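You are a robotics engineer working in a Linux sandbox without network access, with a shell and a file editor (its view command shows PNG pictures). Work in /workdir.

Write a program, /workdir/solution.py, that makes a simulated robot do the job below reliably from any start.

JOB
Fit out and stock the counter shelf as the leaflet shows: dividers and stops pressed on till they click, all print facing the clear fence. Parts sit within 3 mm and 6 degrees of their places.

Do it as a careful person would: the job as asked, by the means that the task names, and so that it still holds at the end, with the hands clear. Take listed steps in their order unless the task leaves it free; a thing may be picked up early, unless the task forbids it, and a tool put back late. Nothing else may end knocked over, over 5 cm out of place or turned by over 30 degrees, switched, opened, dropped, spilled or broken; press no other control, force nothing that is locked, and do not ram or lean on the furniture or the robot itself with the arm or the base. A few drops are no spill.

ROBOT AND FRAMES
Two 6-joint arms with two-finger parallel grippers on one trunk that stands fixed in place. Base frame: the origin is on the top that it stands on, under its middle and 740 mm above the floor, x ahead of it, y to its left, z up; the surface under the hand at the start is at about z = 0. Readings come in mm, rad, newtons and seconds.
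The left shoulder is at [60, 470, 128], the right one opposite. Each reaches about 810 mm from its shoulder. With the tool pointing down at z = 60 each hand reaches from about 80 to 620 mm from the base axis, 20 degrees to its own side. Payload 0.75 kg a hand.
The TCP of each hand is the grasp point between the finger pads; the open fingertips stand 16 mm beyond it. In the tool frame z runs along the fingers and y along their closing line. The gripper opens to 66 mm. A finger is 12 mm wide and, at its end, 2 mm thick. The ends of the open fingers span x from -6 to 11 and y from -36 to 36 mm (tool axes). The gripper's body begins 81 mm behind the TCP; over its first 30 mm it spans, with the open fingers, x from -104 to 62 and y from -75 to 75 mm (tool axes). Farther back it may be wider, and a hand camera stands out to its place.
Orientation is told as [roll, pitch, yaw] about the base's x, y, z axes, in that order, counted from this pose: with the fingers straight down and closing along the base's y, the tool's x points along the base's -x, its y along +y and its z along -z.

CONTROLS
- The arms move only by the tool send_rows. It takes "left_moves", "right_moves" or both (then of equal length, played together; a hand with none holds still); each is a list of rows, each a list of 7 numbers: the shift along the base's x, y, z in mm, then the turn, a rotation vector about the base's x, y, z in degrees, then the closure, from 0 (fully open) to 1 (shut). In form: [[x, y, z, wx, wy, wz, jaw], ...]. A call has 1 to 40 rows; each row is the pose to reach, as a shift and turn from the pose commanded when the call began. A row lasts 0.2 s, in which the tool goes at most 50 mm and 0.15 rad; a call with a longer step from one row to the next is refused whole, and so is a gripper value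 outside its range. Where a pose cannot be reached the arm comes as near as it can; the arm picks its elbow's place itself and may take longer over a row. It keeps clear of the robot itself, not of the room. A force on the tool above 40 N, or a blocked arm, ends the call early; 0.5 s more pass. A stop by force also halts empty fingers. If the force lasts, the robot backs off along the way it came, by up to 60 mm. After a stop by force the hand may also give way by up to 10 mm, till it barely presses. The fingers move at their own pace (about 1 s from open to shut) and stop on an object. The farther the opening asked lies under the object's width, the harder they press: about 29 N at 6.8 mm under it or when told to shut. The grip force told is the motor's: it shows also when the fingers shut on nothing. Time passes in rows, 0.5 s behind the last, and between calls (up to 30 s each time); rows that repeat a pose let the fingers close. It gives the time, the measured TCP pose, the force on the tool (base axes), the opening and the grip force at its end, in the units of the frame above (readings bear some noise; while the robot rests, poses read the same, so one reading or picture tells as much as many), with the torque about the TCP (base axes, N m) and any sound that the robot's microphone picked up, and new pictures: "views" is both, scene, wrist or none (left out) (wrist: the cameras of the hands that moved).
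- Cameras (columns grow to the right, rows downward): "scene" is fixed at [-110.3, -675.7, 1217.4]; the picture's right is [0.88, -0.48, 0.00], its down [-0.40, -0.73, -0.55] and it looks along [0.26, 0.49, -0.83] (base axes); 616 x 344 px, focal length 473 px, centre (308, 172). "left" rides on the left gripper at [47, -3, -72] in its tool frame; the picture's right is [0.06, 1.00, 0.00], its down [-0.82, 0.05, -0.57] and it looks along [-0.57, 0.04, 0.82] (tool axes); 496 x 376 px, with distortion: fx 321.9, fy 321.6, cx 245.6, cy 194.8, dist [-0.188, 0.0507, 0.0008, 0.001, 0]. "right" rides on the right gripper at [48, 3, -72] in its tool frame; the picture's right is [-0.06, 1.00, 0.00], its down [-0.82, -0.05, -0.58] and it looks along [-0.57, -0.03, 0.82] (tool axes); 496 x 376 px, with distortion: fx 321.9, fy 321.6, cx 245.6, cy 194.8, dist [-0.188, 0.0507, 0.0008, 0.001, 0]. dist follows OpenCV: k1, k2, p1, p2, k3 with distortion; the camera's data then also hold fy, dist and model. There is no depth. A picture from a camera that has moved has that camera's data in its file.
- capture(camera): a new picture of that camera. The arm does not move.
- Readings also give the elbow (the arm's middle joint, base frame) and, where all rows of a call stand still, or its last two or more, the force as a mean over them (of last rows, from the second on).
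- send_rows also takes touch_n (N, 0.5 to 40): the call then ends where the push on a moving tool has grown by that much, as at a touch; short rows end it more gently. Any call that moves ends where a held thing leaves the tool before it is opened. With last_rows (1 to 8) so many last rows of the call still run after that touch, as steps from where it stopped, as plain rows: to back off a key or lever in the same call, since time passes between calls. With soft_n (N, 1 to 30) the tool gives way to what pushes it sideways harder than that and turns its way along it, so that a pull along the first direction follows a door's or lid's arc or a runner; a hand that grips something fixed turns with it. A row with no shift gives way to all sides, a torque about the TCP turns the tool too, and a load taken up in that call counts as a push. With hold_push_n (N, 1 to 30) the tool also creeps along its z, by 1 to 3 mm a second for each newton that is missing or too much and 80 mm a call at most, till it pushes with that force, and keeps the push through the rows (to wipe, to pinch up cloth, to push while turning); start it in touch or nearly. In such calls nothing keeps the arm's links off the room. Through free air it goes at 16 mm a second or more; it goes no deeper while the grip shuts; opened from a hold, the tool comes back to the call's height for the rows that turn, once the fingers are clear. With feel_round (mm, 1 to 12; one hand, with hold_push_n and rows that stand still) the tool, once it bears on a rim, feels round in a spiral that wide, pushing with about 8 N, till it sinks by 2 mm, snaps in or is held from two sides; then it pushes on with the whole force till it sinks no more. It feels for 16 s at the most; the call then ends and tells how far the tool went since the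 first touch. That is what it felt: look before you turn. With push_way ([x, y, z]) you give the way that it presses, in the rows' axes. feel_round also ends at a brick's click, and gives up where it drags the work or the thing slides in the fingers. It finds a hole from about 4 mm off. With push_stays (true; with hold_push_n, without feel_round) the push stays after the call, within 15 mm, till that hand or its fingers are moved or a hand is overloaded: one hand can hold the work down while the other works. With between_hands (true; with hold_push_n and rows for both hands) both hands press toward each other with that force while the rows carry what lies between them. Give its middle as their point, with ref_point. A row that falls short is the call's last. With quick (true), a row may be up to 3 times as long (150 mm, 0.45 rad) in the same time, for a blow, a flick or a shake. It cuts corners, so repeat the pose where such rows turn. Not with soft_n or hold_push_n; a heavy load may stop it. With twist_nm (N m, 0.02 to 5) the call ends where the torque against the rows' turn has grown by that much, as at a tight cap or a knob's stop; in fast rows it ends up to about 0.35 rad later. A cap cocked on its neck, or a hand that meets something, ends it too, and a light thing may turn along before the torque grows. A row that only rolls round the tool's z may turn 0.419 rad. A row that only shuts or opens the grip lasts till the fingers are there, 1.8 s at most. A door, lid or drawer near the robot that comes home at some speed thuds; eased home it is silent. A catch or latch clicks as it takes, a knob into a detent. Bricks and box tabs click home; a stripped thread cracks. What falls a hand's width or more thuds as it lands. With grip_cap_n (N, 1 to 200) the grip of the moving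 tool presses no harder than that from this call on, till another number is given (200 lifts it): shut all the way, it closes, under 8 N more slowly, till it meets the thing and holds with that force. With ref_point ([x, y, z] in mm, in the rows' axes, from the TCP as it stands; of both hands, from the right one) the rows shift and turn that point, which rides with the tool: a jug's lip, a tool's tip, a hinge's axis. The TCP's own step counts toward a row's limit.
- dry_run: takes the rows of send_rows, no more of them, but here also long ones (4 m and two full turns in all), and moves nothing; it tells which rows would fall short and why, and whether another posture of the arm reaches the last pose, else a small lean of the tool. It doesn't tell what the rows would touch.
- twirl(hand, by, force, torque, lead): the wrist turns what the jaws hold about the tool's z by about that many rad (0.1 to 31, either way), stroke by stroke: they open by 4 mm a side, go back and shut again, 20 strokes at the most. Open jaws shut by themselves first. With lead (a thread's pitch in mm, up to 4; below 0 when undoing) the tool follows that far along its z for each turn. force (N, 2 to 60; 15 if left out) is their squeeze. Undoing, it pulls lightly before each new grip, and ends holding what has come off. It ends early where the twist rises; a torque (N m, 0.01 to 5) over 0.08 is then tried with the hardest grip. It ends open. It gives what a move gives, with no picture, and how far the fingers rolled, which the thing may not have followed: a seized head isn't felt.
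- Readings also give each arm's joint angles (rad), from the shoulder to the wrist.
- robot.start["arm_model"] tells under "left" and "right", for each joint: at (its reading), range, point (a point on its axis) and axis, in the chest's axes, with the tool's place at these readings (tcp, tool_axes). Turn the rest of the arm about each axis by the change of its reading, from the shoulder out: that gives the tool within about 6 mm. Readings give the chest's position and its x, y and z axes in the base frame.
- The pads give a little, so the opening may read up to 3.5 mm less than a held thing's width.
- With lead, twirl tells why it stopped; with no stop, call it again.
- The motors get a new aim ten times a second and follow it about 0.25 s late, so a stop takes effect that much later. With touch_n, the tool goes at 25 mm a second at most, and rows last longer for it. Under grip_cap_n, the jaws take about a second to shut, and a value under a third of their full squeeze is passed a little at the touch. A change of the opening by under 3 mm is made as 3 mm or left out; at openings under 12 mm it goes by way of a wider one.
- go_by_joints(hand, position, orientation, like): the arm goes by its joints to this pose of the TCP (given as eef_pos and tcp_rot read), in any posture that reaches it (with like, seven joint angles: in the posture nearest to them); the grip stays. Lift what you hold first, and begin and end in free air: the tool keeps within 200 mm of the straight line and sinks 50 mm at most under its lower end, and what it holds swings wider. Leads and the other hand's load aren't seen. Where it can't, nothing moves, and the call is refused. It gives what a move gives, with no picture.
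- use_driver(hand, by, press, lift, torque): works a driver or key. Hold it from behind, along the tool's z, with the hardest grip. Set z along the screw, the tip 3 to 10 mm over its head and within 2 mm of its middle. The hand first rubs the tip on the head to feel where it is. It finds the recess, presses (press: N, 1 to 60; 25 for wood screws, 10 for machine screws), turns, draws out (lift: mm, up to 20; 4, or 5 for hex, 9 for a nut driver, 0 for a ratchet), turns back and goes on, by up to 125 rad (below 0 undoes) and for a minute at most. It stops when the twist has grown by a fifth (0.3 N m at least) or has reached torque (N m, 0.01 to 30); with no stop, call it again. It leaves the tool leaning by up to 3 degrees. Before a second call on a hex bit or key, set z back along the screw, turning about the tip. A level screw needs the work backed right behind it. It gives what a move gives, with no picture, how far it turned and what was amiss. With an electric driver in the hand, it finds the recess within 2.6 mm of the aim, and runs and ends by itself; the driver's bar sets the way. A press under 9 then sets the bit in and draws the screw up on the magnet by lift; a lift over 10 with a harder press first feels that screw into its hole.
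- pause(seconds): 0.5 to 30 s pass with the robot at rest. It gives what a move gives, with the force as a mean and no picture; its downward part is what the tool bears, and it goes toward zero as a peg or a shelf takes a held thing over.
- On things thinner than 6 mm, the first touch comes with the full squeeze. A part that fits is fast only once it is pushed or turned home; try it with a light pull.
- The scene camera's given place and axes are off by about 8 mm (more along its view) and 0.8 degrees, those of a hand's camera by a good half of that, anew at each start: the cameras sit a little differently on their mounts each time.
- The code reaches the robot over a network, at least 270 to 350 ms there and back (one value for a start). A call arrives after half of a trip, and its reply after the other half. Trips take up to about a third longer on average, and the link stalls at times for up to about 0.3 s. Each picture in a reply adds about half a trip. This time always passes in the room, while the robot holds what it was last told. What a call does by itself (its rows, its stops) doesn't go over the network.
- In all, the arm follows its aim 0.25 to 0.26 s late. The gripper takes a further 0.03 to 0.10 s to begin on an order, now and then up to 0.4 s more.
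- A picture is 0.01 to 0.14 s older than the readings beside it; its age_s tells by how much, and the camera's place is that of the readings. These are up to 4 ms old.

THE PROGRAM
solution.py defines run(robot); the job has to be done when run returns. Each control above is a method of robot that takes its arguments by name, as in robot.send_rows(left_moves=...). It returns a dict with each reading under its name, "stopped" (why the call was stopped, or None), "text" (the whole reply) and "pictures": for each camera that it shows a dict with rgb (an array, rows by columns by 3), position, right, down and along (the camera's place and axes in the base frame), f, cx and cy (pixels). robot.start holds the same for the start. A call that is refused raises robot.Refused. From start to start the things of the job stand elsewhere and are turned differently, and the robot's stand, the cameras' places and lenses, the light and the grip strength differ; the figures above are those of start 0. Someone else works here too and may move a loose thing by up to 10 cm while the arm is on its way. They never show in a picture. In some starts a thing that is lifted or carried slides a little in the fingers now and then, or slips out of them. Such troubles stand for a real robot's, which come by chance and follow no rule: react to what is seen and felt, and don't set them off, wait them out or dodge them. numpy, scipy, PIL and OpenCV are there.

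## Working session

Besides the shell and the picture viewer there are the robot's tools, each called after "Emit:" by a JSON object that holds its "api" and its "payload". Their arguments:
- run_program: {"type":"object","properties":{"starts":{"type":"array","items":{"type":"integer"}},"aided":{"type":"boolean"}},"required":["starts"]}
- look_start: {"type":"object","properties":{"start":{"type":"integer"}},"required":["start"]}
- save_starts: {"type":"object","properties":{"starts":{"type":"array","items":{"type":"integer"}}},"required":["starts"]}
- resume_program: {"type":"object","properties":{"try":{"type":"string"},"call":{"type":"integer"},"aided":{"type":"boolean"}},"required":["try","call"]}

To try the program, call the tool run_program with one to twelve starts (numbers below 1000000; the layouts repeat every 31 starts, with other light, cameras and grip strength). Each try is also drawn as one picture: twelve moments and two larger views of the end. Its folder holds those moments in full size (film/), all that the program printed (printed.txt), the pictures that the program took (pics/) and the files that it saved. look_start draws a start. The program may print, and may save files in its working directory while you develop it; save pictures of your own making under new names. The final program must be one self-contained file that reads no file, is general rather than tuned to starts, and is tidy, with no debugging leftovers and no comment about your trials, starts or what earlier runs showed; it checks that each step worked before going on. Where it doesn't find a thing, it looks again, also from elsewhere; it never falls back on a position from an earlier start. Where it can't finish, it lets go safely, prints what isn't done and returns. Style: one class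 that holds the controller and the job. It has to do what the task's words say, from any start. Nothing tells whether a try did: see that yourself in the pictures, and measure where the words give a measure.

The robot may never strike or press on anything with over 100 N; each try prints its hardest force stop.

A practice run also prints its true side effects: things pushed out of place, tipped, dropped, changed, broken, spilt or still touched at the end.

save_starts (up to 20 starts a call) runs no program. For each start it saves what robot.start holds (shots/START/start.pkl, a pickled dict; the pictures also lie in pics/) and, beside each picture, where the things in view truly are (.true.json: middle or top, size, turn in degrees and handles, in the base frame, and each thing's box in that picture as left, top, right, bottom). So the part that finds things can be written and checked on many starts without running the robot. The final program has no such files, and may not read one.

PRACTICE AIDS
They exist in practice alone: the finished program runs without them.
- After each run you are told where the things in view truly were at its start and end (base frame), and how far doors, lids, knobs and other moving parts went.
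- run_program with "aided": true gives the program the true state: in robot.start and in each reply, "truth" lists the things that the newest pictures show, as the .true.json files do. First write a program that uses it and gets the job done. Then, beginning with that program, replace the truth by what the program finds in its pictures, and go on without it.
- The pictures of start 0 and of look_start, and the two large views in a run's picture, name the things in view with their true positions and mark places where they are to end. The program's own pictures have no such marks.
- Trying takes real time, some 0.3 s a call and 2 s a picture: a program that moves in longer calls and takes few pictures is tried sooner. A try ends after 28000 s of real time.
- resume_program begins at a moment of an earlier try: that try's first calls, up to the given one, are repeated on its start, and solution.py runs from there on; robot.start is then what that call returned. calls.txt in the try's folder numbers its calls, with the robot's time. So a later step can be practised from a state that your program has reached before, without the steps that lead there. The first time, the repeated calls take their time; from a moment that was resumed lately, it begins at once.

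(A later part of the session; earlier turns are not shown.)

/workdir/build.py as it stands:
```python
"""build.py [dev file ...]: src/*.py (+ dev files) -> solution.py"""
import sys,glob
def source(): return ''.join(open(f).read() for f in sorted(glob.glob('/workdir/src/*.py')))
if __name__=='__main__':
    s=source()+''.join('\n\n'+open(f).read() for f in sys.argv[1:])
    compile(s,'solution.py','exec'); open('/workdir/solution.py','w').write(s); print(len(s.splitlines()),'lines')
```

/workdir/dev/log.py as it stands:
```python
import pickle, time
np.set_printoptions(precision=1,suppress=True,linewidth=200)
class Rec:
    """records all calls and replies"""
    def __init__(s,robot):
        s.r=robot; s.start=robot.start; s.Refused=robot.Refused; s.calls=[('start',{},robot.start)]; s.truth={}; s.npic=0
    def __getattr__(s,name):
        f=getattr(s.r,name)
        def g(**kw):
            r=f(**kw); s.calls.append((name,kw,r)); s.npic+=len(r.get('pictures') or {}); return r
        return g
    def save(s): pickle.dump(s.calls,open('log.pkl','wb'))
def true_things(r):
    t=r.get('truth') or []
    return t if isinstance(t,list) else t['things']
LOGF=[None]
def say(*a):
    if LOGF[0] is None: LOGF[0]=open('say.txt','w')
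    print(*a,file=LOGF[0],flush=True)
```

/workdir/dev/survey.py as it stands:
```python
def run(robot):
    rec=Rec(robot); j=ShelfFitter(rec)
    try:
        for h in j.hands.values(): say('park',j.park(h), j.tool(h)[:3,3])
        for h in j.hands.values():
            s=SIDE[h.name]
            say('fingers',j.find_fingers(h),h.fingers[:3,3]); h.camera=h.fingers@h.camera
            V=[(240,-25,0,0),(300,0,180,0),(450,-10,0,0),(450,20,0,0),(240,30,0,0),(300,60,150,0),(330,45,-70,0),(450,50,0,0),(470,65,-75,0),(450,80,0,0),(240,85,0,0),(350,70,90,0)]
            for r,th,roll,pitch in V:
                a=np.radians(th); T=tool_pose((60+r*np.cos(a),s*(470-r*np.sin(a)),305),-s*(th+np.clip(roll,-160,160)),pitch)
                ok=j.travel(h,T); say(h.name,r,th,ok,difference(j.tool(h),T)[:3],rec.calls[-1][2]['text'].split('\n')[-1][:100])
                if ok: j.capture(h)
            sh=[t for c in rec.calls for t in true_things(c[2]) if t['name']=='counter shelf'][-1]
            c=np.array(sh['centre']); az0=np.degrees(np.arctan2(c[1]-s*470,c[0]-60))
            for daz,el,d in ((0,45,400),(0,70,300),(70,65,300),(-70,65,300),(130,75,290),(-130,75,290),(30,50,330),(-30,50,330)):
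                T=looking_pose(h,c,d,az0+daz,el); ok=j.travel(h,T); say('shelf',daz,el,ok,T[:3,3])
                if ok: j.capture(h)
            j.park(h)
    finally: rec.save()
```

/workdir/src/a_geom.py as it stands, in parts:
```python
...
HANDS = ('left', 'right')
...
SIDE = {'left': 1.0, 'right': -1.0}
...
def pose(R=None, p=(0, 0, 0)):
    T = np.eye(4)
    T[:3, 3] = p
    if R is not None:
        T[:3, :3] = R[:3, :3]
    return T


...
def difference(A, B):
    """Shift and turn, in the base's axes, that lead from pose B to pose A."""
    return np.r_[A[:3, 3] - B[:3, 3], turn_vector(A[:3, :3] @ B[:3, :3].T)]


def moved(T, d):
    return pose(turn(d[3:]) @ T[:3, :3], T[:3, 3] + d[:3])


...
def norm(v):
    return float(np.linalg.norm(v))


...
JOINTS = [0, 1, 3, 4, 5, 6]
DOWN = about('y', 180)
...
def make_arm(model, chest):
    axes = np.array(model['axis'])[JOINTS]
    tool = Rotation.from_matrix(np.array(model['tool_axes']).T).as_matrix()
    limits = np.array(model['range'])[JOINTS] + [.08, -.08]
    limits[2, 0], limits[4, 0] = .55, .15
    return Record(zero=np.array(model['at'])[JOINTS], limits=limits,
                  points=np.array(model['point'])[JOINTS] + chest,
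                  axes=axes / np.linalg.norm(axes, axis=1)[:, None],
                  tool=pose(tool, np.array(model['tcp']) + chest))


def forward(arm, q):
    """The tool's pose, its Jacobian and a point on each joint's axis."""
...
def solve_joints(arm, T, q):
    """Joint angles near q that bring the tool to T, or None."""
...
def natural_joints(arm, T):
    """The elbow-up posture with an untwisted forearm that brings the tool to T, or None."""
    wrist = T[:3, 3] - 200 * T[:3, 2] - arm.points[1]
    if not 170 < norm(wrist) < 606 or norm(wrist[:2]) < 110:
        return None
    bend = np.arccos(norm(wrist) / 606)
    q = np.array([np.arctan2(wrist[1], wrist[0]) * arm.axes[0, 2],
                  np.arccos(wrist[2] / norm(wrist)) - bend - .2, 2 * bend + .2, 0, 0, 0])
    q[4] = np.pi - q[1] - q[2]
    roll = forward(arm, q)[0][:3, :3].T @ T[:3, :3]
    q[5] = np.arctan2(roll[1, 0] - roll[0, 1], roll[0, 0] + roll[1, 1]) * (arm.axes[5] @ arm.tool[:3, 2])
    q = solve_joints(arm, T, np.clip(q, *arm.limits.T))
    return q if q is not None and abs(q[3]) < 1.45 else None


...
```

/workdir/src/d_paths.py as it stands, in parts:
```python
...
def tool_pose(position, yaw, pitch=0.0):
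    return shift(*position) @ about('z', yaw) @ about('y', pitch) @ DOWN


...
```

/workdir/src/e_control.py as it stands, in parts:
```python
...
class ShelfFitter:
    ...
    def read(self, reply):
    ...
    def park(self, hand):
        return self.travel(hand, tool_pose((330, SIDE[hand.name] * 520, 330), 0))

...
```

```bash
cd /workdir; cat > dev/probe.py <<'EOF'
def run(robot):
    rec=Rec(robot); j=ShelfFitter(rec); out=[]
    try:
        for h in j.hands.values(): j.park(h)
        for h in j.hands.values():
          s=SIDE[h.name]
          S=forward(h.model,h.aim)[0]
          def dry(Ts):
            rows=[[*map(float,np.r_[d[:3],np.degrees(d[3:])]),0.0] for d in [difference(T,S) for T in Ts]]
            return rec.dry_run(**{h.name+'_moves':rows})
          for z in (30,250):
           for r in (100,130,160,200,260,340,420,500):
            for ths in (np.arange(50,170,4),np.arange(-30,-150,-6)):
                if ths[0]<0 and z>100: continue
                Ts=[tool_pose((60+r*np.cos(np.radians(t)),s*(470-r*np.sin(np.radians(t))),z),-s*t) for t in ths]
                t=dry(Ts)['text']; say(h.name,z,r,ths[0],t)
    finally: rec.save(); pickle.dump(out,open('probe.pkl','wb'))
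EOF
python3 build.py dev/log.py dev/probe.py;  python3 -c "
import json,glob,collections,numpy as np
for n in range(31):
    T={}
    for f in glob.glob(f'shots/{n}/pics/*.true.json'):
        for t in json.load(open(f))['things']: T[(t['name'],tuple(t['centre']))]=t
    o=[]
    for t in T.values():
        x,y,_=t['centre']; az=np.degrees(np.arctan2(470-abs(y),x-60)); r=np.hypot(x-60,470-abs(y))
        if abs(az)>72 or r<190: o.append((t['name'][:6],x,y,int(az),int(r)))
    print(n,o)
"
```

```text
736 lines
0 [('freshe', 212.0, -371.0, 33, 181), ('back s', 117.0, 92.0, 81, 382)]
1 [('dish b', 43.0, -153.0, 93, 317), ('rose s', 153.0, -308.0, 60, 186), ('back s', 112.0, 105.0, 81, 368), ('back s', 195.0, 440.0, 12, 138)]
2 [('rose s', 194.0, -598.0, -43, 185), ('lane d', 193.0, -34.0, 73, 455)]
3 []
4 [('freshe', 116.0, -179.0, 79, 296), ('back s', 97.0, 264.0, 79, 209)]
5 [('freshe', 201.0, -405.0, 24, 155)]
6 [('rose s', 142.0, -312.0, 62, 178), ('back s', 198.0, 391.0, 29, 159)]
7 []
8 [('dish b', 108.0, -193.0, 80, 281), ('freshe', 127.0, -322.0, 65, 162), ('back s', 104.0, 186.0, 81, 287)]
9 [('freshe', 124.0, -354.0, 61, 132), ('back s', 146.0, -96.0, 77, 383)]
10 [('freshe', 102.0, -312.0, 75, 163)]
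11 [('dish b', 119.0, -82.0, 81, 392), ('lane d', 117.0, 79.0, 81, 395)]
12 [('counte', 170.0, -20.0, 76, 463), ('lane d', 173.0, 340.0, 49, 172)]
13 [('rose s', 148.0, -340.0, 55, 156)]
14 [('dish b', 210.0, -410.0, 21, 161)]
15 [('rose s', 153.0, -354.0, 51, 148), ('lane d', 148.0, 140.0, 75, 341), ('back s', 99.0, -37.0, 84, 434)]
16 [('lane d', 214.0, 360.0, 35, 189)]
17 []
18 [('freshe', 140.0, -222.0, 72, 260), ('lane d', 134.0, 204.0, 74, 276), ('lane d', 162.0, 336.0, 52, 168)]
19 [('lane d', 168.0, 339.0, 50, 169)]
20 [('freshe', 218.0, -413.0, 19, 167)]
21 [('back s', 141.0, 208.0, 72, 274)]
22 [('freshe', 216.0, -413.0, 20, 166)]
23 [('freshe', 47.0, -201.0, 92, 269), ('lane d', 245.0, 430.0, 12, 189)]
24 [('dish b', 21.0, -132.0, 96, 340), ('lane d', 151.0, 143.0, 74, 339)]
25 [('dish b', 115.0, -185.0, 79, 290), ('freshe', 167.0, -320.0, 54, 184), ('back s', 142.0, -86.0, 77, 392)]
26 [('freshe', 213.0, -451.0, 7, 154)]
27 [('rose s', 215.0, -398.0, 24, 170), ('back s', 155.0, -4.0, 78, 475)]
28 []
29 [('dish b', 2.0, -147.0, 100, 328), ('back s', 215.0, 398.0, 24, 170)]
30 [('rose s', 176.0, -356.0, 44, 162), ('back s', 133.0, 328.0, 62, 159)]
```

Emit:
{"api": "run_program", "payload": {"starts": [0]}}

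```text
start 0: the program ran to its end; ended at 20 s after 50 calls; force stops 0; side effects: none; picture: runs/010_start0/film.png
truly, at the start (base frame, mm): counter shelf middle [260.0, -50.0, 19.0], turned -90.0 degrees; front fence middle [407.0, -239.0, 25.0], turned -90.0 degrees; header board middle [455.0, -239.0, 76.0], turned -90.0 degrees; dish bar pack middle [192.0, -293.0, 34.0], turned -169.0 degrees; freshener pack middle [212.0, -371.0, 45.0], turned 14.0 degrees; rose soap pack middle [554.0, -263.0, 38.0], turned 72.0 degrees; lane divider middle [239.0, 160.0, 28.0], turned -88.0 degrees; lane divider middle [186.0, 199.0, 28.0], turned -84.0 degrees; lane divider middle [222.0, 258.0, 28.0], turned -93.0 degrees; lane divider middle [192.0, 328.0, 28.0], turned -96.0 degrees; back stop middle [117.0, 92.0, 6.0], turned -137.0 degrees; back stop middle [328.0, 119.0, 7.0], turned 0.0 degrees; back stop middle [387.0, 283.0, 6.0], turned -18.0 degrees; panel holder middle [431.0, -239.0, 13.0], turned -90.0 degrees; counter shelf leaflet middle [597.0, 58.0, 133.0], turned -90.0 degrees; figure three tile middle [345.0, 443.0, 35.0], turned -90.0 degrees
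truly, at the end (base frame, mm): counter shelf middle [260.0, -50.0, 19.0], turned -90.0 degrees; front fence middle [407.0, -239.0, 25.0], turned -90.0 degrees; header board middle [455.0, -239.0, 76.0], turned -90.0 degrees; dish bar pack middle [192.0, -293.0, 34.0], turned -169.0 degrees; rose soap pack middle [554.0, -263.0, 38.0], turned 72.0 degrees; lane divider middle [239.0, 160.0, 28.0], turned -88.0 degrees; lane divider middle [186.0, 199.0, 28.0], turned -84.0 degrees; lane divider middle [222.0, 258.0, 28.0], turned -93.0 degrees; lane divider middle [192.0, 328.0, 28.0], turned -96.0 degrees; back stop middle [117.0, 92.0, 6.0], turned -137.0 degrees; back stop middle [328.0, 119.0, 7.0], turned 0.0 degrees; back stop middle [387.0, 283.0, 6.0], turned -18.0 degrees; figure nine tile middle [345.0, 539.0, 35.0], turned -90.0 degrees; figure one tile middle [345.0, 491.0, 35.0], turned -90.0 degrees; figure five tile middle [275.0, 515.0, 35.0], turned -90.0 degrees; rupee tile middle [275.0, 563.0, 35.0], turned -90.0 degrees
```

```bash
cd /workdir; sed -E 's/hand would fall short: //; s/, ([0-9]+, )+([0-9]+) \(/..\2 (/' runs/010_start0/say.txt | cut -c1-210
```

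```text
left 30 100 50 left row 1..30 (row 1: the arm would meet the robot's body; short by 86.0 mm and 0.192 rad; no clear posture reaches the last pose from here)
left 30 100 -30 left row 1..20 (row 1: the arm would meet the robot's body; short by 59.0 mm and 0.087 rad; no clear posture reaches the last pose from here)
left 30 130 50 left row 1..30 (row 1: the arm would meet the robot's body; short by 13.0 mm and 0.035 rad; no clear posture reaches the last pose from here)
left 30 130 -30 left row 1..20 (row 1: the arm would meet the robot's body; short by 11.0 mm and 0.017 rad; no clear posture reaches the last pose from here)
left 30 160 50 left row 9..30 (row 9: the arm would meet the robot's body; short by 13.0 mm and 0.07 rad; no clear posture reaches the last pose from here)
left 30 160 -30 left row 7..20 (row 7: the arm would meet the robot's body; short by 4.0 mm and 0.035 rad; no clear posture reaches the last pose from here)
left 30 200 50 left row 9..30 (row 9: the arm would meet the robot's body; short by 17.0 mm and 0.07 rad; no clear posture reaches the last pose from here)
left 30 200 -30 left row 7..20 (row 7: the arm would meet the robot's body; short by 5.0 mm and 0.035 rad; no clear posture reaches the last pose from here)
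left 30 260 50 left row 8..30 (row 8: the arm would meet the robot's body; short by 5.0 mm and 0.017 rad; no clear posture reaches the last pose from here)
left 30 260 -30 left row 7..20 (row 7: the arm would meet the robot's body; short by 6.0 mm and 0.017 rad; no clear posture reaches the last pose from here)
left 30 340 50 left row 8..30 (row 8: the arm would meet the robot's body; short by 6.0 mm and 0.017 rad; no clear posture reaches the last pose from here)
left 30 340 -30 left row 7..20 (row 7: the arm would meet the robot's body; short by 6.0 mm and 0.017 rad; no clear posture reaches the last pose from here)
left 30 420 50 left row 8..30 (row 8: the arm would meet the robot's body; short by 9.0 mm and 0.017 rad; no clear posture reaches the last pose from here)
left 30 420 -30 left row 7..20 (row 7: the arm would meet the robot's body; short by 5.0 mm and 0.017 rad; no clear posture reaches the last pose from here)
left 30 500 50 left row 8..30 (row 8: the arm would meet the robot's body; short by 10.0 mm and 0.017 rad; no clear posture reaches the last pose from here)
left 30 500 -30 left row 7..20 (row 7: the arm would meet the robot's body; short by 7.0 mm and 0.017 rad; no clear posture reaches the last pose from here)
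left 250 100 50 left row 9..30 (row 9: the arm would meet the robot's body; short by 6.0 mm and 0.07 rad; no clear posture reaches the last pose from here; it does with the tool turned by [-0.454, 0.262, 0.017]
left 250 130 50 left row 9..30 (row 9: the arm would meet the robot's body; short by 9.0 mm and 0.07 rad; no clear posture reaches the last pose from here)
left 250 160 50 left row 9..30 (row 9: the arm would meet the robot's body; short by 12.0 mm and 0.07 rad; no clear posture reaches the last pose from here)
left 250 200 50 left row 9..30 (row 9: the arm would meet the robot's body; short by 15.0 mm and 0.087 rad; no clear posture reaches the last pose from here)
left 250 260 50 left row 8..30 (row 8: the arm would meet the robot's body; short by 3.0 mm and 0.017 rad; no clear posture reaches the last pose from here)
left 250 340 50 left row 8..30 (row 8: the arm would meet the robot's body; short by 4.0 mm and 0.017 rad; no clear posture reaches the last pose from here)
left 250 420 50 left row 8..30 (row 8: the arm would meet the robot's body; short by 6.0 mm and 0.017 rad; no clear posture reaches the last pose from here)
left 250 500 50 left row 8..30 (row 8: the arm would meet the robot's body; short by 9.0 mm and 0.017 rad; no clear posture reaches the last pose from here)
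right 30 100 50 right row 1..30 (row 1: the arm would meet the robot's body; short by 81.0 mm and 0.175 rad; no clear posture reaches the last pose from here)
right 30 100 -30 right row 1..20 (row 1: the arm would meet the robot's body; short by 51.0 mm and 0.087 rad; no clear posture reaches the last pose from here)
right 30 130 50 right row 1..30 (row 1: the arm would meet the robot's body; short by 9.0 mm and 0.017 rad; no clear posture reaches the last pose from here)
right 30 130 -30 right row 1..20 (row 1: the arm would meet the robot's body; short by 3.0 mm and 0.0 rad; no clear posture reaches the last pose from here)
right 30 160 50 right row 9..30 (row 9: the arm would meet the robot's body; short by 12.0 mm and 0.07 rad; no clear posture reaches the last pose from here)
right 30 160 -30 right row 7..20 (row 7: the arm would meet the robot's body; short by 7.0 mm and 0.052 rad; no clear posture reaches the last pose from here)
right 30 200 50 right row 9..30 (row 9: the arm would meet the robot's body; short by 15.0 mm and 0.07 rad; no clear posture reaches the last pose from here)
right 30 200 -30 right row 7..20 (row 7: the arm would meet the robot's body; short by 8.0 mm and 0.035 rad; no clear posture reaches the last pose from here)
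right 30 260 50 right row 9..30 (row 9: the arm would meet the robot's body; short by 21.0 mm and 0.087 rad; no clear posture reaches the last pose from here)
right 30 260 -30 right row 7..20 (row 7: the arm would meet the robot's body; short by 8.0 mm and 0.035 rad; no clear posture reaches the last pose from here)
right 30 340 50 right row 8..30 (row 8: the arm would meet the robot's body; short by 5.0 mm and 0.017 rad; no clear posture reaches the last pose from here)
right 30 340 -30 right row 7..20 (row 7: the arm would meet the robot's body; short by 9.0 mm and 0.035 rad; no clear posture reaches the last pose from here)
right 30 420 50 right row 8..30 (row 8: the arm would meet the robot's body; short by 8.0 mm and 0.017 rad; no clear posture reaches the last pose from here)
right 30 420 -30 right row 7..20 (row 7: the arm would meet the robot's body; short by 7.0 mm and 0.017 rad; no clear posture reaches the last pose from here)
right 30 500 50 right row 8..30 (row 8: the arm would meet the robot's body; short by 8.0 mm and 0.017 rad; no clear posture reaches the last pose from here)
right 30 500 -30 right row 7..20 (row 7: the arm would meet the robot's body; short by 9.0 mm and 0.017 rad; no clear posture reaches the last pose from here)
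right 250 100 50 right row 9..30 (row 9: the arm would meet the robot's body; short by 4.0 mm and 0.052 rad; no clear posture reaches the last pose from here; it does with the tool turned by [0.122, 0.506, -0.0
right 250 130 50 right row 9..30 (row 9: the arm would meet the robot's body; short by 8.0 mm and 0.07 rad; no clear posture reaches the last pose from here)
right 250 160 50 right row 9..30 (row 9: the arm would meet the robot's body; short by 11.0 mm and 0.07 rad; no clear posture reaches the last pose from here)
right 250 200 50 right row 9..30 (row 9: the arm would meet the robot's body; short by 13.0 mm and 0.07 rad; no clear posture reaches the last pose from here)
right 250 260 50 right row 9..30 (row 9: the arm would meet the robot's body; short by 19.0 mm and 0.07 rad; no clear posture reaches the last pose from here)
right 250 340 50 right row 9..30 (row 9: the arm would meet the robot's body; short by 27.0 mm and 0.07 rad; no clear posture reaches the last pose from here)
right 250 420 50 right row 8..30 (row 8: the arm would meet the robot's body; short by 5.0 mm and 0.017 rad; no clear posture reaches the last pose from here)
right 250 500 50 right row 8..30 (row 8: the arm would meet the robot's body; short by 8.0 mm and 0.017 rad; no clear posture reaches the last pose from here)
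```

```bash
cd /workdir; cat > t9.py <<'EOF'
import pickle,numpy as np,build,sys
exec(build.source())
np.set_printoptions(precision=1,suppress=True,linewidth=200)
C=pickle.load(open('runs/008_start0/log.pkl','rb'))
arms={h:make_arm(C[0][2]['arm_model'][h],np.array([0,0,128.])) for h in HANDS}
def P(r,h): return pose(Rotation.from_euler('xyz',r[h+'_tcp_rot']).as_matrix(),r[h+'_eef_pos'])@DOWN
for H in HANDS:
    D=[]; rel=[]; prev=C[0][2]
    for i,(n,k,r) in enumerate(C):
        if n=='send_rows' and H+'_moves' in k:
            if 'out of reach' in r['text']: break
            row=np.array(k[H+'_moves'][-1]); rel.append(np.r_[row[:3],np.radians(row[3:6])])
            q=solve_joints(arms[H],P(r,H),np.array(r[H+'_joint angles'])[JOINTS]); J=forward(arms[H],q)[1].copy(); J[:3]/=1000
            D.append((q,J.T@np.r_[r[H+'_contact_force'],r[H+'_moment']],np.sign(q-np.array(prev[H+'_joint angles'])[JOINTS]))); prev=r
    def lags(x):
        T=moved(P(C[0][2],H),x); o=[]
        for d,(q,tau,sg) in zip(rel,D):
            T=moved(T,d); o.append(np.linalg.solve(forward(arms[H],q)[1],difference(T,forward(arms[H],q)[0])))
        return np.array(o)
    tau=np.array([d[1] for d in D])
    f=least_squares(lambda p:((lags(p[:6]*[1,1,1,.001,.001,.001])+tau*p[6:]/1000)*1000).ravel(),np.r_[np.zeros(6),np.ones(6)*10])
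    print(H,f.x[:6],'K',1000/f.x[6:],'rms',f.fun.reshape(-1,6).std(0))
    L=lags(f.x[:6]*[1,1,1,.001,.001,.001])
    for l,d in zip(L,D): print(d[0],d[2].astype(int),l*1000,(d[1]*10))
EOF
python3 t9.py
```

```text
left [  0.1   0.7   4.8 -12.6 -11.8   2.9] K [-1269.3  -808.1    56.    225.3  -142.4     7.1] rms [3.6 9.3 7.4 2.2 3.5 7.3]
[-0.2 -0.2  1.5  0.   1.9 -0.2] [-1 -1  1  1  1 -1] [ -5.1 -12.5   2.    0.1  -9.1  -7.2] [-0.9 -1.4 -8.3 -0.6 -4.8  0.3]
[-0.4 -0.4  1.7 -0.   1.8 -0. ] [-1 -1  1 -1 -1  1] [ -1.8 -12.4   8.2  -2.7 -11.6  15.5] [-1.2  2.8 -6.4 -1.1 -5.1 -0.3]
[-0.  -0.2  1.5  0.   1.8 -2.8] [ 1  1 -1  1 -1 -1] [  0.3   0.7 -16.9   1.7  -2.5  -7. ] [-3.6  0.1  7.2 -2.1  4.4  0.3]
[-0.2  0.5  0.7 -0.   2.  -0. ] [-1  1 -1 -1  1  1] [ -6.2  -0.4 -24.5  -1.5   5.8  11.2] [ 0.9  8.5 14.3  0.6 10.8 -0.6]
[0.4 0.4 0.7 0.  2.  0. ] [ 1 -1  1  1 -1  1] [ -6.   -2.7 -24.9  -4.2   6.6  -9.6] [ 2.9  9.  14.5  1.2 10.4  0.3]
[ 0.5 -0.3  1.7 -0.   1.8 -0. ] [ 1 -1  1 -1 -1 -1] [ -6.1 -26.4  14.5  -4.1  -3.8  -6.4] [-0.9 -1.7 -5.5 -0.8 -2.  -0.6]
[ 1.  -0.2  1.5  0.   1.8 -2.6] [ 1  1 -1  1 -1 -1] [ -0.3  -3.8 -17.7   3.6  -0.8  -6.9] [-1.9  4.6 14.  -0.9  6.4  0.5]
[ 0.8 -0.   1.4  0.   1.9  1.2] [-1  1 -1  1  1  1] [ -3.7  -6.2 -10.3  -1.2  -4.2  12.8] [-2.   1.4  6.6 -1.5  4.  -0.4]
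[0.9 0.5 0.7 0.  2.  0. ] [ 1  1 -1  1  1 -1] [  4.7   9.  -40.   -1.5  11.3  -2.4] [ 1.5  6.  13.1  0.4 10.8  0.5]
right [  0.4  -0.8  10.   21.8 -11.7   0.2] K [  39.4 8897.4   65.8  -63.8 -356.4    5.4] rms [4.  8.3 7.1 2.1 5.1 4.5]
[-0.2 -0.2  1.4  0.   1.9 -0.2] [-1 -1  1  1  1 -1] [  7.3 -25.2  17.5   1.3 -10.1   2.5] [ 0.4 -0.6 -9.6  0.2 -6.5  0.1]
[-0.4 -0.4  1.7 -0.   1.8 -0. ] [-1 -1  1 -1 -1  1] [ -1.  -11.8   0.6   0.6   1.2  14.8] [ 0.1 -0.5 -9.1  0.  -4.9 -0.5]
[-0.  -0.2  1.5  0.   1.8 -2.8] [ 1  1 -1  1  1 -1] [  6.9  -2.1 -17.7  -1.1  -5.   -7. ] [-2.9  3.2 10.2 -1.6  4.4  0.5]
[-0.2  0.5  0.6 -0.   2.1 -0. ] [-1  1 -1 -1  1  1] [ -2.2  -3.6 -20.4   0.2   3.   10.1] [-0.1  5.6 14.5 -0.1 13.6 -0.2]
[0.4 0.4 0.7 0.  2.  0. ] [ 1 -1  1  1 -1  1] [ -0.1   6.  -40.8  -3.6  11.9  -7.2] [-1.3 12.6 16.9 -0.4 10.5  0.2]
[ 0.5 -0.4  1.7 -0.   1.8 -0. ] [ 1 -1  1 -1 -1 -1] [  7.  -14.5   2.6  -2.1  -4.2   4.2] [-1.5 -0.8 -9.1 -1.5 -4.4 -0.6]
[ 1.  -0.1  1.5  0.   1.8 -2.6] [ 1  1 -1  1 -1 -1] [  4.2  -3.8 -15.4  -4.9  -4.4  -9.4] [-0.5  1.8  9.6 -0.3  5.4  0.5]
[ 0.8 -0.   1.4  0.   1.8  1.2] [-1  1 -1 -1  1  1] [ -7.8  -5.9 -14.7   1.1  -3.7   6.7] [ 0.5  1.7  9.6  0.5  5.5 -0.5]
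[0.9 0.5 0.6 0.  2.1 0. ] [ 1  1 -1  1  1 -1] [  1.2  -7.6 -15.9   2.7  -2.1 -12. ] [-0.6  9.  13.7 -0.1  9.7  0.4]
```

```bash
cd /workdir; python3 - <<'EOF'
s=open('/workdir/src/a_geom.py').read()
s=s.replace("    limits[2, 0], limits[4, 0] = .55, .15\n","    limits[0], limits[2, 0], limits[4, 0] = (-1.1, 1.325), .55, .15\n")
s=s.replace("norm(wrist[:2]) < 110","norm(wrist[:2]) < 140")
open('/workdir/src/a_geom.py','w').write(s)
s=open('/workdir/dev/survey.py').read()
s=s.replace("V=[(240,-25,0,0),(300,0,180,0),(450,-10,0,0),(450,20,0,0),(240,30,0,0),(300,60,150,0),(330,45,-70,0),(450,50,0,0),(470,65,-75,0),(450,80,0,0),(240,85,0,0),(350,70,90,0)]",
"V=[(240,-30,0,0),(450,-8,0,0),(450,22,0,0),(240,25,0,0),(320,-15,-150,0),(330,40,-70,0),(450,48,0,0),(460,66,-70,0),(460,72,0,0),(430,72,85,0),(320,50,150,0),(240,72,35,0),(260,62,0,0)]")
s=s.replace("rec.calls[-1][2]['text'].split('\\n')[-1][:100]","'out of reach' in rec.calls[-1][2]['text']")
s=s.replace("for daz,el,d in ((0,45,400),(0,70,300),(70,65,300),(-70,65,300),(130,75,290),(-130,75,290),(30,50,330),(-30,50,330)):","for daz,el,d in ((0,42,420),(-30,50,330),(-70,60,320),(-130,75,290),(0,70,300),(35,55,330),(70,65,300),(130,75,290)):")
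open('/workdir/dev/survey.py','w').write(s)
EOF
python3 build.py dev/log.py dev/survey.py; df -h /workdir | tail -1
```

```text
738 lines
/dev/vda        252G  1.7G   80G   3% /
```

Emit:
{"api": "run_program", "payload": {"starts": [31,32,33,34,35,36,37,38,39,40], "aided": true}}

```text
start 31: the program ran to its end; ended at 140 s after 74 calls; force stops 0; side effects: none; picture: runs/011_start31/film.png
truly, at the start (base frame, mm): counter shelf middle [260.0, -50.0, 19.0], turned -90.0 degrees; front fence middle [407.0, -239.0, 25.0], turned -90.0 degrees; header board middle [455.0, -239.0, 76.0], turned -90.0 degrees; dish bar pack middle [192.0, -293.0, 34.0], turned -169.0 degrees; freshener pack middle [212.0, -371.0, 45.0], turned 14.0 degrees; rose soap pack middle [554.0, -263.0, 38.0], turned 72.0 degrees; lane divider middle [239.0, 160.0, 28.0], turned -88.0 degrees; lane divider middle [186.0, 199.0, 28.0], turned -84.0 degrees; lane divider middle [222.0, 258.0, 28.0], turned -93.0 degrees; lane divider middle [192.0, 328.0, 28.0], turned -96.0 degrees; back stop middle [117.0, 92.0, 6.0], turned -137.0 degrees; back stop middle [328.0, 119.0, 7.0], turned 0.0 degrees; back stop middle [387.0, 283.0, 6.0], turned -18.0 degrees; counter shelf leaflet middle [597.0, 58.0, 133.0], turned -90.0 degrees; panel holder middle [431.0, -239.0, 13.0], turned -90.0 degrees; figure three tile middle [345.0, 443.0, 35.0], turned -90.0 degrees
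truly, at the end (base frame, mm): counter shelf middle [260.0, -50.0, 19.0], turned -90.0 degrees; front fence middle [407.0, -239.0, 25.0], turned -90.0 degrees; header board middle [455.0, -239.0, 76.0], turned -90.0 degrees; dish bar pack middle [192.0, -293.0, 34.0], turned -169.0 degrees; freshener pack middle [212.0, -371.0, 45.0], turned 14.0 degrees; rose soap pack middle [554.0, -263.0, 38.0], turned 72.0 degrees; lane divider middle [239.0, 160.0, 28.0], turned -88.0 degrees; lane divider middle [186.0, 199.0, 28.0], turned -84.0 degrees; lane divider middle [222.0, 258.0, 28.0], turned -93.0 degrees; lane divider middle [192.0, 328.0, 28.0], turned -96.0 degrees; back stop middle [117.0, 92.0, 6.0], turned -137.0 degrees; back stop middle [328.0, 119.0, 7.0], turned 0.0 degrees; back stop middle [387.0, 283.0, 6.0], turned -18.0 degrees; figure nine tile middle [345.0, 539.0, 35.0], turned -90.0 degrees; figure one tile middle [345.0, 491.0, 35.0], turned -90.0 degrees; figure five tile middle [275.0, 515.0, 35.0], turned -90.0 degrees

start 32: the program ran to its end; ended at 129 s after 76 calls; force stops 0; side effects: none; picture: runs/011_start32/film.png
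truly, at the start (base frame, mm): counter shelf middle [289.0, -5.0, 19.0], turned 87.0 degrees; front fence middle [460.0, -142.0, 25.0], turned -89.0 degrees; header board middle [508.0, -142.0, 76.0], turned -89.0 degrees; dish bar pack middle [43.0, -153.0, 34.0], turned 173.0 degrees; freshener pack middle [310.0, -240.0, 45.0], turned -66.0 degrees; rose soap pack middle [153.0, -308.0, 38.0], turned 97.0 degrees; lane divider middle [362.0, 202.0, 28.0], turned -106.0 degrees; lane divider middle [284.0, 254.0, 28.0], turned -93.0 degrees; lane divider middle [295.0, 305.0, 28.0], turned -94.0 degrees; lane divider middle [289.0, 360.0, 28.0], turned -104.0 degrees; back stop middle [112.0, 105.0, 6.0], turned -43.0 degrees; back stop middle [490.0, 306.0, 6.0], turned -57.0 degrees; back stop middle [195.0, 440.0, 6.0], turned -44.0 degrees; figure three tile middle [395.0, 493.0, 35.0], turned -90.0 degrees; figure four tile middle [325.0, 517.0, 35.0], turned -90.0 degrees; figure one tile middle [395.0, 541.0, 35.0], turned -90.0 degrees
truly, at the end (base frame, mm): counter shelf middle [289.0, -5.0, 19.0], turned 87.0 degrees; front fence middle [460.0, -142.0, 25.0], turned -89.0 degrees; header board middle [508.0, -142.0, 76.0], turned -89.0 degrees; dish bar pack middle [43.0, -153.0, 34.0], turned 173.0 degrees; freshener pack middle [310.0, -240.0, 45.0], turned -66.0 degrees; lane divider middle [362.0, 202.0, 28.0], turned -106.0 degrees; lane divider middle [284.0, 254.0, 28.0], turned -93.0 degrees; lane divider middle [295.0, 305.0, 28.0], turned -94.0 degrees; lane divider middle [289.0, 360.0, 28.0], turned -104.0 degrees; back stop middle [112.0, 105.0, 6.0], turned -43.0 degrees; back stop middle [490.0, 306.0, 6.0], turned -57.0 degrees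; back stop middle [195.0, 440.0, 6.0], turned -44.0 degrees; figure four tile middle [325.0, 517.0, 35.0], turned -90.0 degrees; figure five tile middle [325.0, 565.0, 35.0], turned -90.0 degrees; figure three tile middle [395.0, 493.0, 35.0], turned -90.0 degrees; figure one tile middle [395.0, 541.0, 35.0], turned -90.0 degrees

start 33: the program ran to its end; ended at 125 s after 68 calls; force stops 0; side effects: none; picture: runs/011_start33/film.png
truly, at the start (base frame, mm): counter shelf middle [141.0, -244.0, 19.0], turned 126.0 degrees; front fence middle [410.0, -440.0, 25.0], turned -90.0 degrees; header board middle [458.0, -440.0, 76.0], turned -90.0 degrees; dish bar pack middle [564.0, -466.0, 34.0], turned 36.0 degrees; freshener pack middle [289.0, -472.0, 45.0], turned 51.0 degrees; rose soap pack middle [195.0, -598.0, 38.0], turned 4.0 degrees; lane divider middle [193.0, -33.0, 28.0], turned -89.0 degrees; lane divider middle [249.0, 5.0, 28.0], turned -97.0 degrees; lane divider middle [286.0, 47.0, 28.0], turned -96.0 degrees; lane divider middle [269.0, 123.0, 28.0], turned -107.0 degrees; back stop middle [334.0, -54.0, 6.0], turned -159.0 degrees; back stop middle [410.0, -229.0, 6.0], turned 75.0 degrees; back stop middle [426.0, -133.0, 6.0], turned 108.0 degrees; figure seven tile middle [345.0, 387.0, 35.0], turned -90.0 degrees; figure nine tile middle [345.0, 339.0, 35.0], turned -90.0 degrees; offer sign leaflet middle [604.0, 510.0, 133.0], turned -90.0 degrees
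truly, at the end (base frame, mm): counter shelf middle [141.0, -244.0, 19.0], turned 126.0 degrees; front fence middle [410.0, -440.0, 25.0], turned -90.0 degrees; header board middle [458.0, -440.0, 76.0], turned -90.0 degrees; dish bar pack middle [564.0, -466.0, 34.0], turned 36.0 degrees; freshener pack middle [289.0, -472.0, 45.0], turned 51.0 degrees; rose soap pack middle [195.0, -598.0, 38.0], turned 4.0 degrees; lane divider middle [193.0, -33.0, 28.0], turned -89.0 degrees; lane divider middle [249.0, 5.0, 28.0], turned -97.0 degrees; lane divider middle [286.0, 47.0, 28.0], turned -96.0 degrees; lane divider middle [269.0, 123.0, 28.0], turned -107.0 degrees; back stop middle [334.0, -54.0, 6.0], turned -159.0 degrees; back stop middle [410.0, -229.0, 6.0], turned 75.0 degrees; back stop middle [426.0, -133.0, 6.0], turned 108.0 degrees; figure seven tile middle [345.0, 387.0, 35.0], turned -90.0 degrees; rupee tile middle [275.0, 363.0, 35.0], turned -90.0 degrees; panel holder middle [434.0, -440.0, 13.0], turned -90.0 degrees

start 34: the program ran to its end; ended at 158 s after 82 calls; force stops 0; side effects: none; picture: runs/011_start34/film.png
truly, at the start (base frame, mm): counter shelf middle [215.0, -2.0, 19.0], turned 106.0 degrees; front fence middle [463.0, -202.0, 25.0], turned -91.0 degrees; header board middle [511.0, -204.0, 76.0], turned -91.0 degrees; dish bar pack middle [350.0, -260.0, 34.0], turned -67.0 degrees; freshener pack middle [232.0, -332.0, 45.0], turned 79.0 degrees; rose soap pack middle [144.0, -255.0, 38.0], turned -106.0 degrees; lane divider middle [201.0, 193.0, 28.0], turned -79.0 degrees; lane divider middle [352.0, 216.0, 28.0], turned -110.0 degrees; lane divider middle [171.0, 242.0, 28.0], turned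 -98.0 degrees; lane divider middle [232.0, 335.0, 28.0], turned -77.0 degrees; back stop middle [442.0, 329.0, 6.0], turned -147.0 degrees; back stop middle [420.0, 90.0, 6.0], turned 14.0 degrees; back stop middle [405.0, -67.0, 6.0], turned -159.0 degrees; panel holder middle [487.0, -203.0, 13.0], turned -91.0 degrees; counter shelf leaflet middle [648.0, 138.0, 133.0], turned -89.0 degrees; figure three tile middle [395.0, 493.0, 35.0], turned -90.0 degrees
truly, at the end (base frame, mm): counter shelf middle [215.0, -2.0, 19.0], turned 106.0 degrees; front fence middle [463.0, -202.0, 25.0], turned -91.0 degrees; header board middle [511.0, -204.0, 76.0], turned -91.0 degrees; dish bar pack middle [350.0, -260.0, 34.0], turned -67.0 degrees; freshener pack middle [232.0, -332.0, 45.0], turned 79.0 degrees; rose soap pack middle [144.0, -255.0, 38.0], turned -106.0 degrees; lane divider middle [201.0, 193.0, 28.0], turned -79.0 degrees; lane divider middle [352.0, 216.0, 28.0], turned -110.0 degrees; lane divider middle [171.0, 242.0, 28.0], turned -98.0 degrees; lane divider middle [232.0, 335.0, 28.0], turned -77.0 degrees; back stop middle [442.0, 329.0, 6.0], turned -147.0 degrees; back stop middle [420.0, 90.0, 6.0], turned 14.0 degrees; back stop middle [405.0, -67.0, 6.0], turned -159.0 degrees; figure four tile middle [325.0, 517.0, 35.0], turned -90.0 degrees; figure five tile middle [325.0, 565.0, 35.0], turned -90.0 degrees; figure three tile middle [395.0, 493.0, 35.0], turned -90.0 degrees

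start 35: the program ran to its end; ended at 144 s after 76 calls; force stops 0; side effects: none; picture: runs/011_start35/film.png
truly, at the start (base frame, mm): counter shelf middle [260.0, 0.0, 19.0], turned -90.0 degrees; front fence middle [415.0, -216.0, 25.0], turned -90.0 degrees; header board middle [463.0, -216.0, 76.0], turned -90.0 degrees; dish bar pack middle [346.0, -312.0, 34.0], turned 113.0 degrees; freshener pack middle [116.0, -179.0, 45.0], turned 161.0 degrees; rose soap pack middle [304.0, -202.0, 38.0], turned -175.0 degrees; lane divider middle [161.0, 215.0, 28.0], turned -88.0 degrees; lane divider middle [244.0, 253.0, 28.0], turned -92.0 degrees; lane divider middle [241.0, 304.0, 28.0], turned -96.0 degrees; lane divider middle [247.0, 383.0, 28.0], turned -81.0 degrees; back stop middle [470.0, 159.0, 6.0], turned 87.0 degrees; back stop middle [97.0, 264.0, 6.0], turned 84.0 degrees; back stop middle [385.0, 183.0, 6.0], turned -145.0 degrees; panel holder middle [439.0, -216.0, 13.0], turned -90.0 degrees; counter shelf leaflet middle [612.0, 118.0, 133.0], turned -91.0 degrees; figure three tile middle [345.0, 493.0, 35.0], turned -90.0 degrees
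truly, at the end (base frame, mm): counter shelf middle [260.0, 0.0, 19.0], turned -90.0 degrees; front fence middle [415.0, -216.0, 25.0], turned -90.0 degrees; header board middle [463.0, -216.0, 76.0], turned -90.0 degrees; dish bar pack middle [346.0, -312.0, 34.0], turned 113.0 degrees; freshener pack middle [116.0, -179.0, 45.0], turned 161.0 degrees; rose soap pack middle [304.0, -202.0, 38.0], turned -175.0 degrees; lane divider middle [161.0, 215.0, 28.0], turned -88.0 degrees; lane divider middle [244.0, 253.0, 28.0], turned -92.0 degrees; lane divider middle [241.0, 304.0, 28.0], turned -96.0 degrees; lane divider middle [247.0, 383.0, 28.0], turned -81.0 degrees; back stop middle [470.0, 159.0, 6.0], turned 87.0 degrees; back stop middle [97.0, 264.0, 6.0], turned 84.0 degrees; back stop middle [385.0, 183.0, 6.0], turned -145.0 degrees; figure one tile middle [345.0, 541.0, 35.0], turned -90.0 degrees; figure three tile middle [345.0, 493.0, 35.0], turned -90.0 degrees; figure four tile middle [275.0, 517.0, 35.0], turned -90.0 degrees

start 36: the program ran to its end; ended at 131 s after 70 calls; force stops 0; side effects: none; picture: runs/011_start36/film.png
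truly, at the start (base frame, mm): counter shelf middle [217.0, -178.0, 19.0], turned -144.0 degrees; front fence middle [428.0, -311.0, 25.0], turned -92.0 degrees; header board middle [476.0, -313.0, 76.0], turned -92.0 degrees; dish bar pack middle [341.0, -405.0, 34.0], turned 71.0 degrees; freshener pack middle [201.0, -405.0, 45.0], turned 14.0 degrees; rose soap pack middle [337.0, -614.0, 38.0], turned -142.0 degrees; lane divider middle [294.0, 8.0, 28.0], turned -88.0 degrees; lane divider middle [286.0, 48.0, 28.0], turned -96.0 degrees; lane divider middle [282.0, 102.0, 28.0], turned -92.0 degrees; lane divider middle [228.0, 145.0, 28.0], turned -104.0 degrees; back stop middle [426.0, 180.0, 6.0], turned -30.0 degrees; back stop middle [437.0, -95.0, 6.0], turned 40.0 degrees; back stop middle [423.0, 78.0, 6.0], turned -90.0 degrees; panel holder middle [452.0, -312.0, 13.0], turned -92.0 degrees; counter shelf leaflet middle [647.0, -131.0, 133.0], turned -88.0 degrees; figure three tile middle [395.0, 293.0, 35.0], turned -90.0 degrees
truly, at the end (base frame, mm): counter shelf middle [217.0, -178.0, 19.0], turned -144.0 degrees; front fence middle [428.0, -311.0, 25.0], turned -92.0 degrees; header board middle [476.0, -313.0, 76.0], turned -92.0 degrees; dish bar pack middle [341.0, -405.0, 34.0], turned 71.0 degrees; freshener pack middle [201.0, -405.0, 45.0], turned 14.0 degrees; rose soap pack middle [337.0, -614.0, 38.0], turned -142.0 degrees; lane divider middle [294.0, 8.0, 28.0], turned -88.0 degrees; lane divider middle [286.0, 48.0, 28.0], turned -96.0 degrees; lane divider middle [282.0, 102.0, 28.0], turned -92.0 degrees; lane divider middle [228.0, 145.0, 28.0], turned -104.0 degrees; back stop middle [426.0, 180.0, 6.0], turned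 -30.0 degrees; back stop middle [437.0, -95.0, 6.0], turned 40.0 degrees; back stop middle [423.0, 78.0, 6.0], turned -90.0 degrees; figure seven tile middle [395.0, 437.0, 35.0], turned -90.0 degrees; rupee tile middle [325.0, 413.0, 35.0], turned -90.0 degrees; figure nine tile middle [395.0, 389.0, 35.0], turned -90.0 degrees

start 37: the program ran to its end; ended at 144 s after 78 calls; force stops 0; side effects: none; picture: runs/011_start37/film.png
truly, at the start (base frame, mm): counter shelf middle [260.0, -7.0, 19.0], turned -99.0 degrees; front fence middle [455.0, -212.0, 25.0], turned -95.0 degrees; header board middle [503.0, -216.0, 76.0], turned -95.0 degrees; dish bar pack middle [328.0, -413.0, 34.0], turned 95.0 degrees; freshener pack middle [352.0, -230.0, 45.0], turned -136.0 degrees; rose soap pack middle [142.0, -312.0, 38.0], turned 10.0 degrees; lane divider middle [326.0, 195.0, 28.0], turned -90.0 degrees; lane divider middle [239.0, 240.0, 28.0], turned -99.0 degrees; lane divider middle [312.0, 299.0, 28.0], turned -93.0 degrees; lane divider middle [311.0, 352.0, 28.0], turned -92.0 degrees; back stop middle [506.0, 95.0, 6.0], turned -14.0 degrees; back stop middle [198.0, 391.0, 6.0], turned 61.0 degrees; back stop middle [437.0, 85.0, 6.0], turned 156.0 degrees; panel holder middle [479.0, -214.0, 13.0], turned -95.0 degrees; counter shelf leaflet middle [669.0, 182.0, 133.0], turned -91.0 degrees; figure three tile middle [395.0, 493.0, 35.0], turned -90.0 degrees
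truly, at the end (base frame, mm): counter shelf middle [260.0, -7.0, 19.0], turned -99.0 degrees; front fence middle [455.0, -212.0, 25.0], turned -95.0 degrees; header board middle [503.0, -216.0, 76.0], turned -95.0 degrees; dish bar pack middle [328.0, -413.0, 34.0], turned 95.0 degrees; freshener pack middle [352.0, -230.0, 45.0], turned -136.0 degrees; rose soap pack middle [142.0, -312.0, 38.0], turned 10.0 degrees; lane divider middle [326.0, 195.0, 28.0], turned -90.0 degrees; lane divider middle [239.0, 240.0, 28.0], turned -99.0 degrees; lane divider middle [312.0, 299.0, 28.0], turned -93.0 degrees; lane divider middle [311.0, 352.0, 28.0], turned -92.0 degrees; back stop middle [506.0, 95.0, 6.0], turned -14.0 degrees; back stop middle [198.0, 391.0, 6.0], turned 61.0 degrees; back stop middle [437.0, 85.0, 6.0], turned 156.0 degrees; figure four tile middle [325.0, 517.0, 35.0], turned -90.0 degrees; figure one tile middle [395.0, 541.0, 35.0], turned -90.0 degrees; figure three tile middle [395.0, 493.0, 35.0], turned -90.0 degrees

start 38: the program ran to its end; ended at 142 s after 74 calls; force stops 0; side effects: none; picture: runs/011_start38/film.png
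truly, at the start (base frame, mm): counter shelf middle [310.0, -100.0, 19.0], turned -90.0 degrees; front fence middle [465.0, -324.0, 25.0], turned -95.0 degrees; header board middle [513.0, -328.0, 76.0], turned -95.0 degrees; dish bar pack middle [375.0, -359.0, 34.0], turned -73.0 degrees; freshener pack middle [178.0, -310.0, 45.0], turned 70.0 degrees; rose soap pack middle [261.0, -442.0, 38.0], turned -105.0 degrees; lane divider middle [368.0, 105.0, 28.0], turned -95.0 degrees; lane divider middle [415.0, 224.0, 28.0], turned -123.0 degrees; lane divider middle [152.0, 237.0, 28.0], turned -62.0 degrees; back stop middle [251.0, 352.0, 6.0], turned 130.0 degrees; back stop middle [500.0, 107.0, 6.0], turned -54.0 degrees; back stop middle [468.0, -32.0, 6.0], turned -163.0 degrees; panel holder middle [489.0, -326.0, 13.0], turned -95.0 degrees; figure three tile middle [395.0, 393.0, 35.0], turned -90.0 degrees; figure four tile middle [325.0, 417.0, 35.0], turned -90.0 degrees; counter shelf leaflet middle [659.0, -39.0, 133.0], turned -90.0 degrees
truly, at the end (base frame, mm): counter shelf middle [310.0, -100.0, 19.0], turned -90.0 degrees; front fence middle [465.0, -324.0, 25.0], turned -95.0 degrees; header board middle [513.0, -328.0, 76.0], turned -95.0 degrees; dish bar pack middle [375.0, -359.0, 34.0], turned -73.0 degrees; freshener pack middle [178.0, -310.0, 45.0], turned 70.0 degrees; rose soap pack middle [261.0, -442.0, 38.0], turned -105.0 degrees; lane divider middle [368.0, 105.0, 28.0], turned -95.0 degrees; lane divider middle [227.0, 128.0, 28.0], turned -94.0 degrees; lane divider middle [152.0, 237.0, 28.0], turned -62.0 degrees; back stop middle [251.0, 352.0, 6.0], turned 130.0 degrees; back stop middle [500.0, 107.0, 6.0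], turned -54.0 degrees; back stop middle [468.0, -32.0, 6.0], turned -163.0 degrees; rupee tile middle [325.0, 513.0, 35.0], turned -90.0 degrees; figure five tile middle [325.0, 465.0, 35.0], turned -90.0 degrees; figure seven tile middle [395.0, 537.0, 35.0], turned -90.0 degrees; figure nine tile middle [395.0, 489.0, 35.0], turned -90.0 degrees

start 39: the program ran to its end; ended at 139 s after 72 calls; force stops 0; side effects: none; picture: runs/011_start39/film.png
truly, at the start (base frame, mm): counter shelf middle [260.0, -100.0, 19.0], turned -90.0 degrees; front fence middle [393.0, -268.0, 25.0], turned -99.0 degrees; header board middle [440.0, -276.0, 76.0], turned -99.0 degrees; dish bar pack middle [108.0, -193.0, 34.0], turned 80.0 degrees; freshener pack middle [127.0, -322.0, 45.0], turned -39.0 degrees; rose soap pack middle [277.0, -508.0, 38.0], turned -79.0 degrees; lane divider middle [192.0, 93.0, 28.0], turned -65.0 degrees; lane divider middle [342.0, 143.0, 28.0], turned -71.0 degrees; lane divider middle [265.0, 193.0, 28.0], turned -86.0 degrees; lane divider middle [258.0, 274.0, 28.0], turned -99.0 degrees; back stop middle [104.0, 186.0, 6.0], turned 130.0 degrees; back stop middle [394.0, -71.0, 6.0], turned -160.0 degrees; back stop middle [433.0, 255.0, 6.0], turned -136.0 degrees; panel holder middle [417.0, -272.0, 13.0], turned -99.0 degrees; counter shelf leaflet middle [607.0, 3.0, 133.0], turned -91.0 degrees; figure three tile middle [345.0, 393.0, 35.0], turned -90.0 degrees
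truly, at the end (base frame, mm): counter shelf middle [260.0, -100.0, 19.0], turned -90.0 degrees; front fence middle [393.0, -268.0, 25.0], turned -99.0 degrees; header board middle [440.0, -276.0, 76.0], turned -99.0 degrees; dish bar pack middle [108.0, -193.0, 34.0], turned 80.0 degrees; freshener pack middle [127.0, -322.0, 45.0], turned -39.0 degrees; rose soap pack middle [277.0, -508.0, 38.0], turned -79.0 degrees; lane divider middle [192.0, 93.0, 28.0], turned -65.0 degrees; lane divider middle [342.0, 143.0, 28.0], turned -71.0 degrees; lane divider middle [265.0, 193.0, 28.0], turned -86.0 degrees; lane divider middle [258.0, 274.0, 28.0], turned -99.0 degrees; back stop middle [104.0, 186.0, 6.0], turned 130.0 degrees; back stop middle [394.0, -71.0, 6.0], turned -160.0 degrees; back stop middle [433.0, 255.0, 6.0], turned -136.0 degrees; figure seven tile middle [345.0, 537.0, 35.0], turned -90.0 degrees; figure nine tile middle [345.0, 489.0, 35.0], turned -90.0 degrees; rupee tile middle [275.0, 513.0, 35.0], turned -90.0 degrees

start 40: the program ran to its end; ended at 143 s after 74 calls; force stops 0; side effects: none; picture: runs/011_start40/film.png
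truly, at the start (base frame, mm): counter shelf middle [260.0, -50.0, 19.0], turned -90.0 degrees; front fence middle [385.0, -155.0, 25.0], turned -91.0 degrees; header board middle [433.0, -156.0, 76.0], turned -91.0 degrees; freshener pack middle [124.0, -354.0, 45.0], turned 154.0 degrees; rose soap pack middle [246.0, -481.0, 38.0], turned -171.0 degrees; lane divider middle [181.0, 135.0, 28.0], turned -91.0 degrees; lane divider middle [347.0, 189.0, 28.0], turned -64.0 degrees; lane divider middle [212.0, 248.0, 28.0], turned -85.0 degrees; lane divider middle [302.0, 338.0, 28.0], turned -120.0 degrees; back stop middle [146.0, -96.0, 6.0], turned -99.0 degrees; back stop middle [402.0, 333.0, 6.0], turned -19.0 degrees; back stop middle [432.0, 261.0, 6.0], turned -38.0 degrees; panel holder middle [409.0, -156.0, 13.0], turned -91.0 degrees; figure three tile middle [345.0, 443.0, 35.0], turned -90.0 degrees; figure four tile middle [275.0, 467.0, 35.0], turned -90.0 degrees; counter shelf leaflet middle [606.0, 154.0, 133.0], turned -90.0 degrees
truly, at the end (base frame, mm): counter shelf middle [260.0, -50.0, 19.0], turned -90.0 degrees; front fence middle [385.0, -155.0, 25.0], turned -91.0 degrees; header board middle [433.0, -156.0, 76.0], turned -91.0 degrees; dish bar pack middle [286.0, -335.0, 34.0], turned -78.0 degrees; freshener pack middle [124.0, -354.0, 45.0], turned 154.0 degrees; rose soap pack middle [246.0, -481.0, 38.0], turned -171.0 degrees; lane divider middle [181.0, 135.0, 28.0], turned -91.0 degrees; lane divider middle [347.0, 189.0, 28.0], turned -64.0 degrees; lane divider middle [212.0, 248.0, 28.0], turned -85.0 degrees; lane divider middle [302.0, 338.0, 28.0], turned -120.0 degrees; back stop middle [146.0, -96.0, 6.0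], turned -99.0 degrees; back stop middle [402.0, 333.0, 6.0], turned -19.0 degrees; back stop middle [432.0, 261.0, 6.0], turned -38.0 degrees; figure nine tile middle [345.0, 539.0, 35.0], turned -90.0 degrees; figure one tile middle [345.0, 491.0, 35.0], turned -90.0 degrees; figure five tile middle [275.0, 515.0, 35.0], turned -90.0 degrees
```

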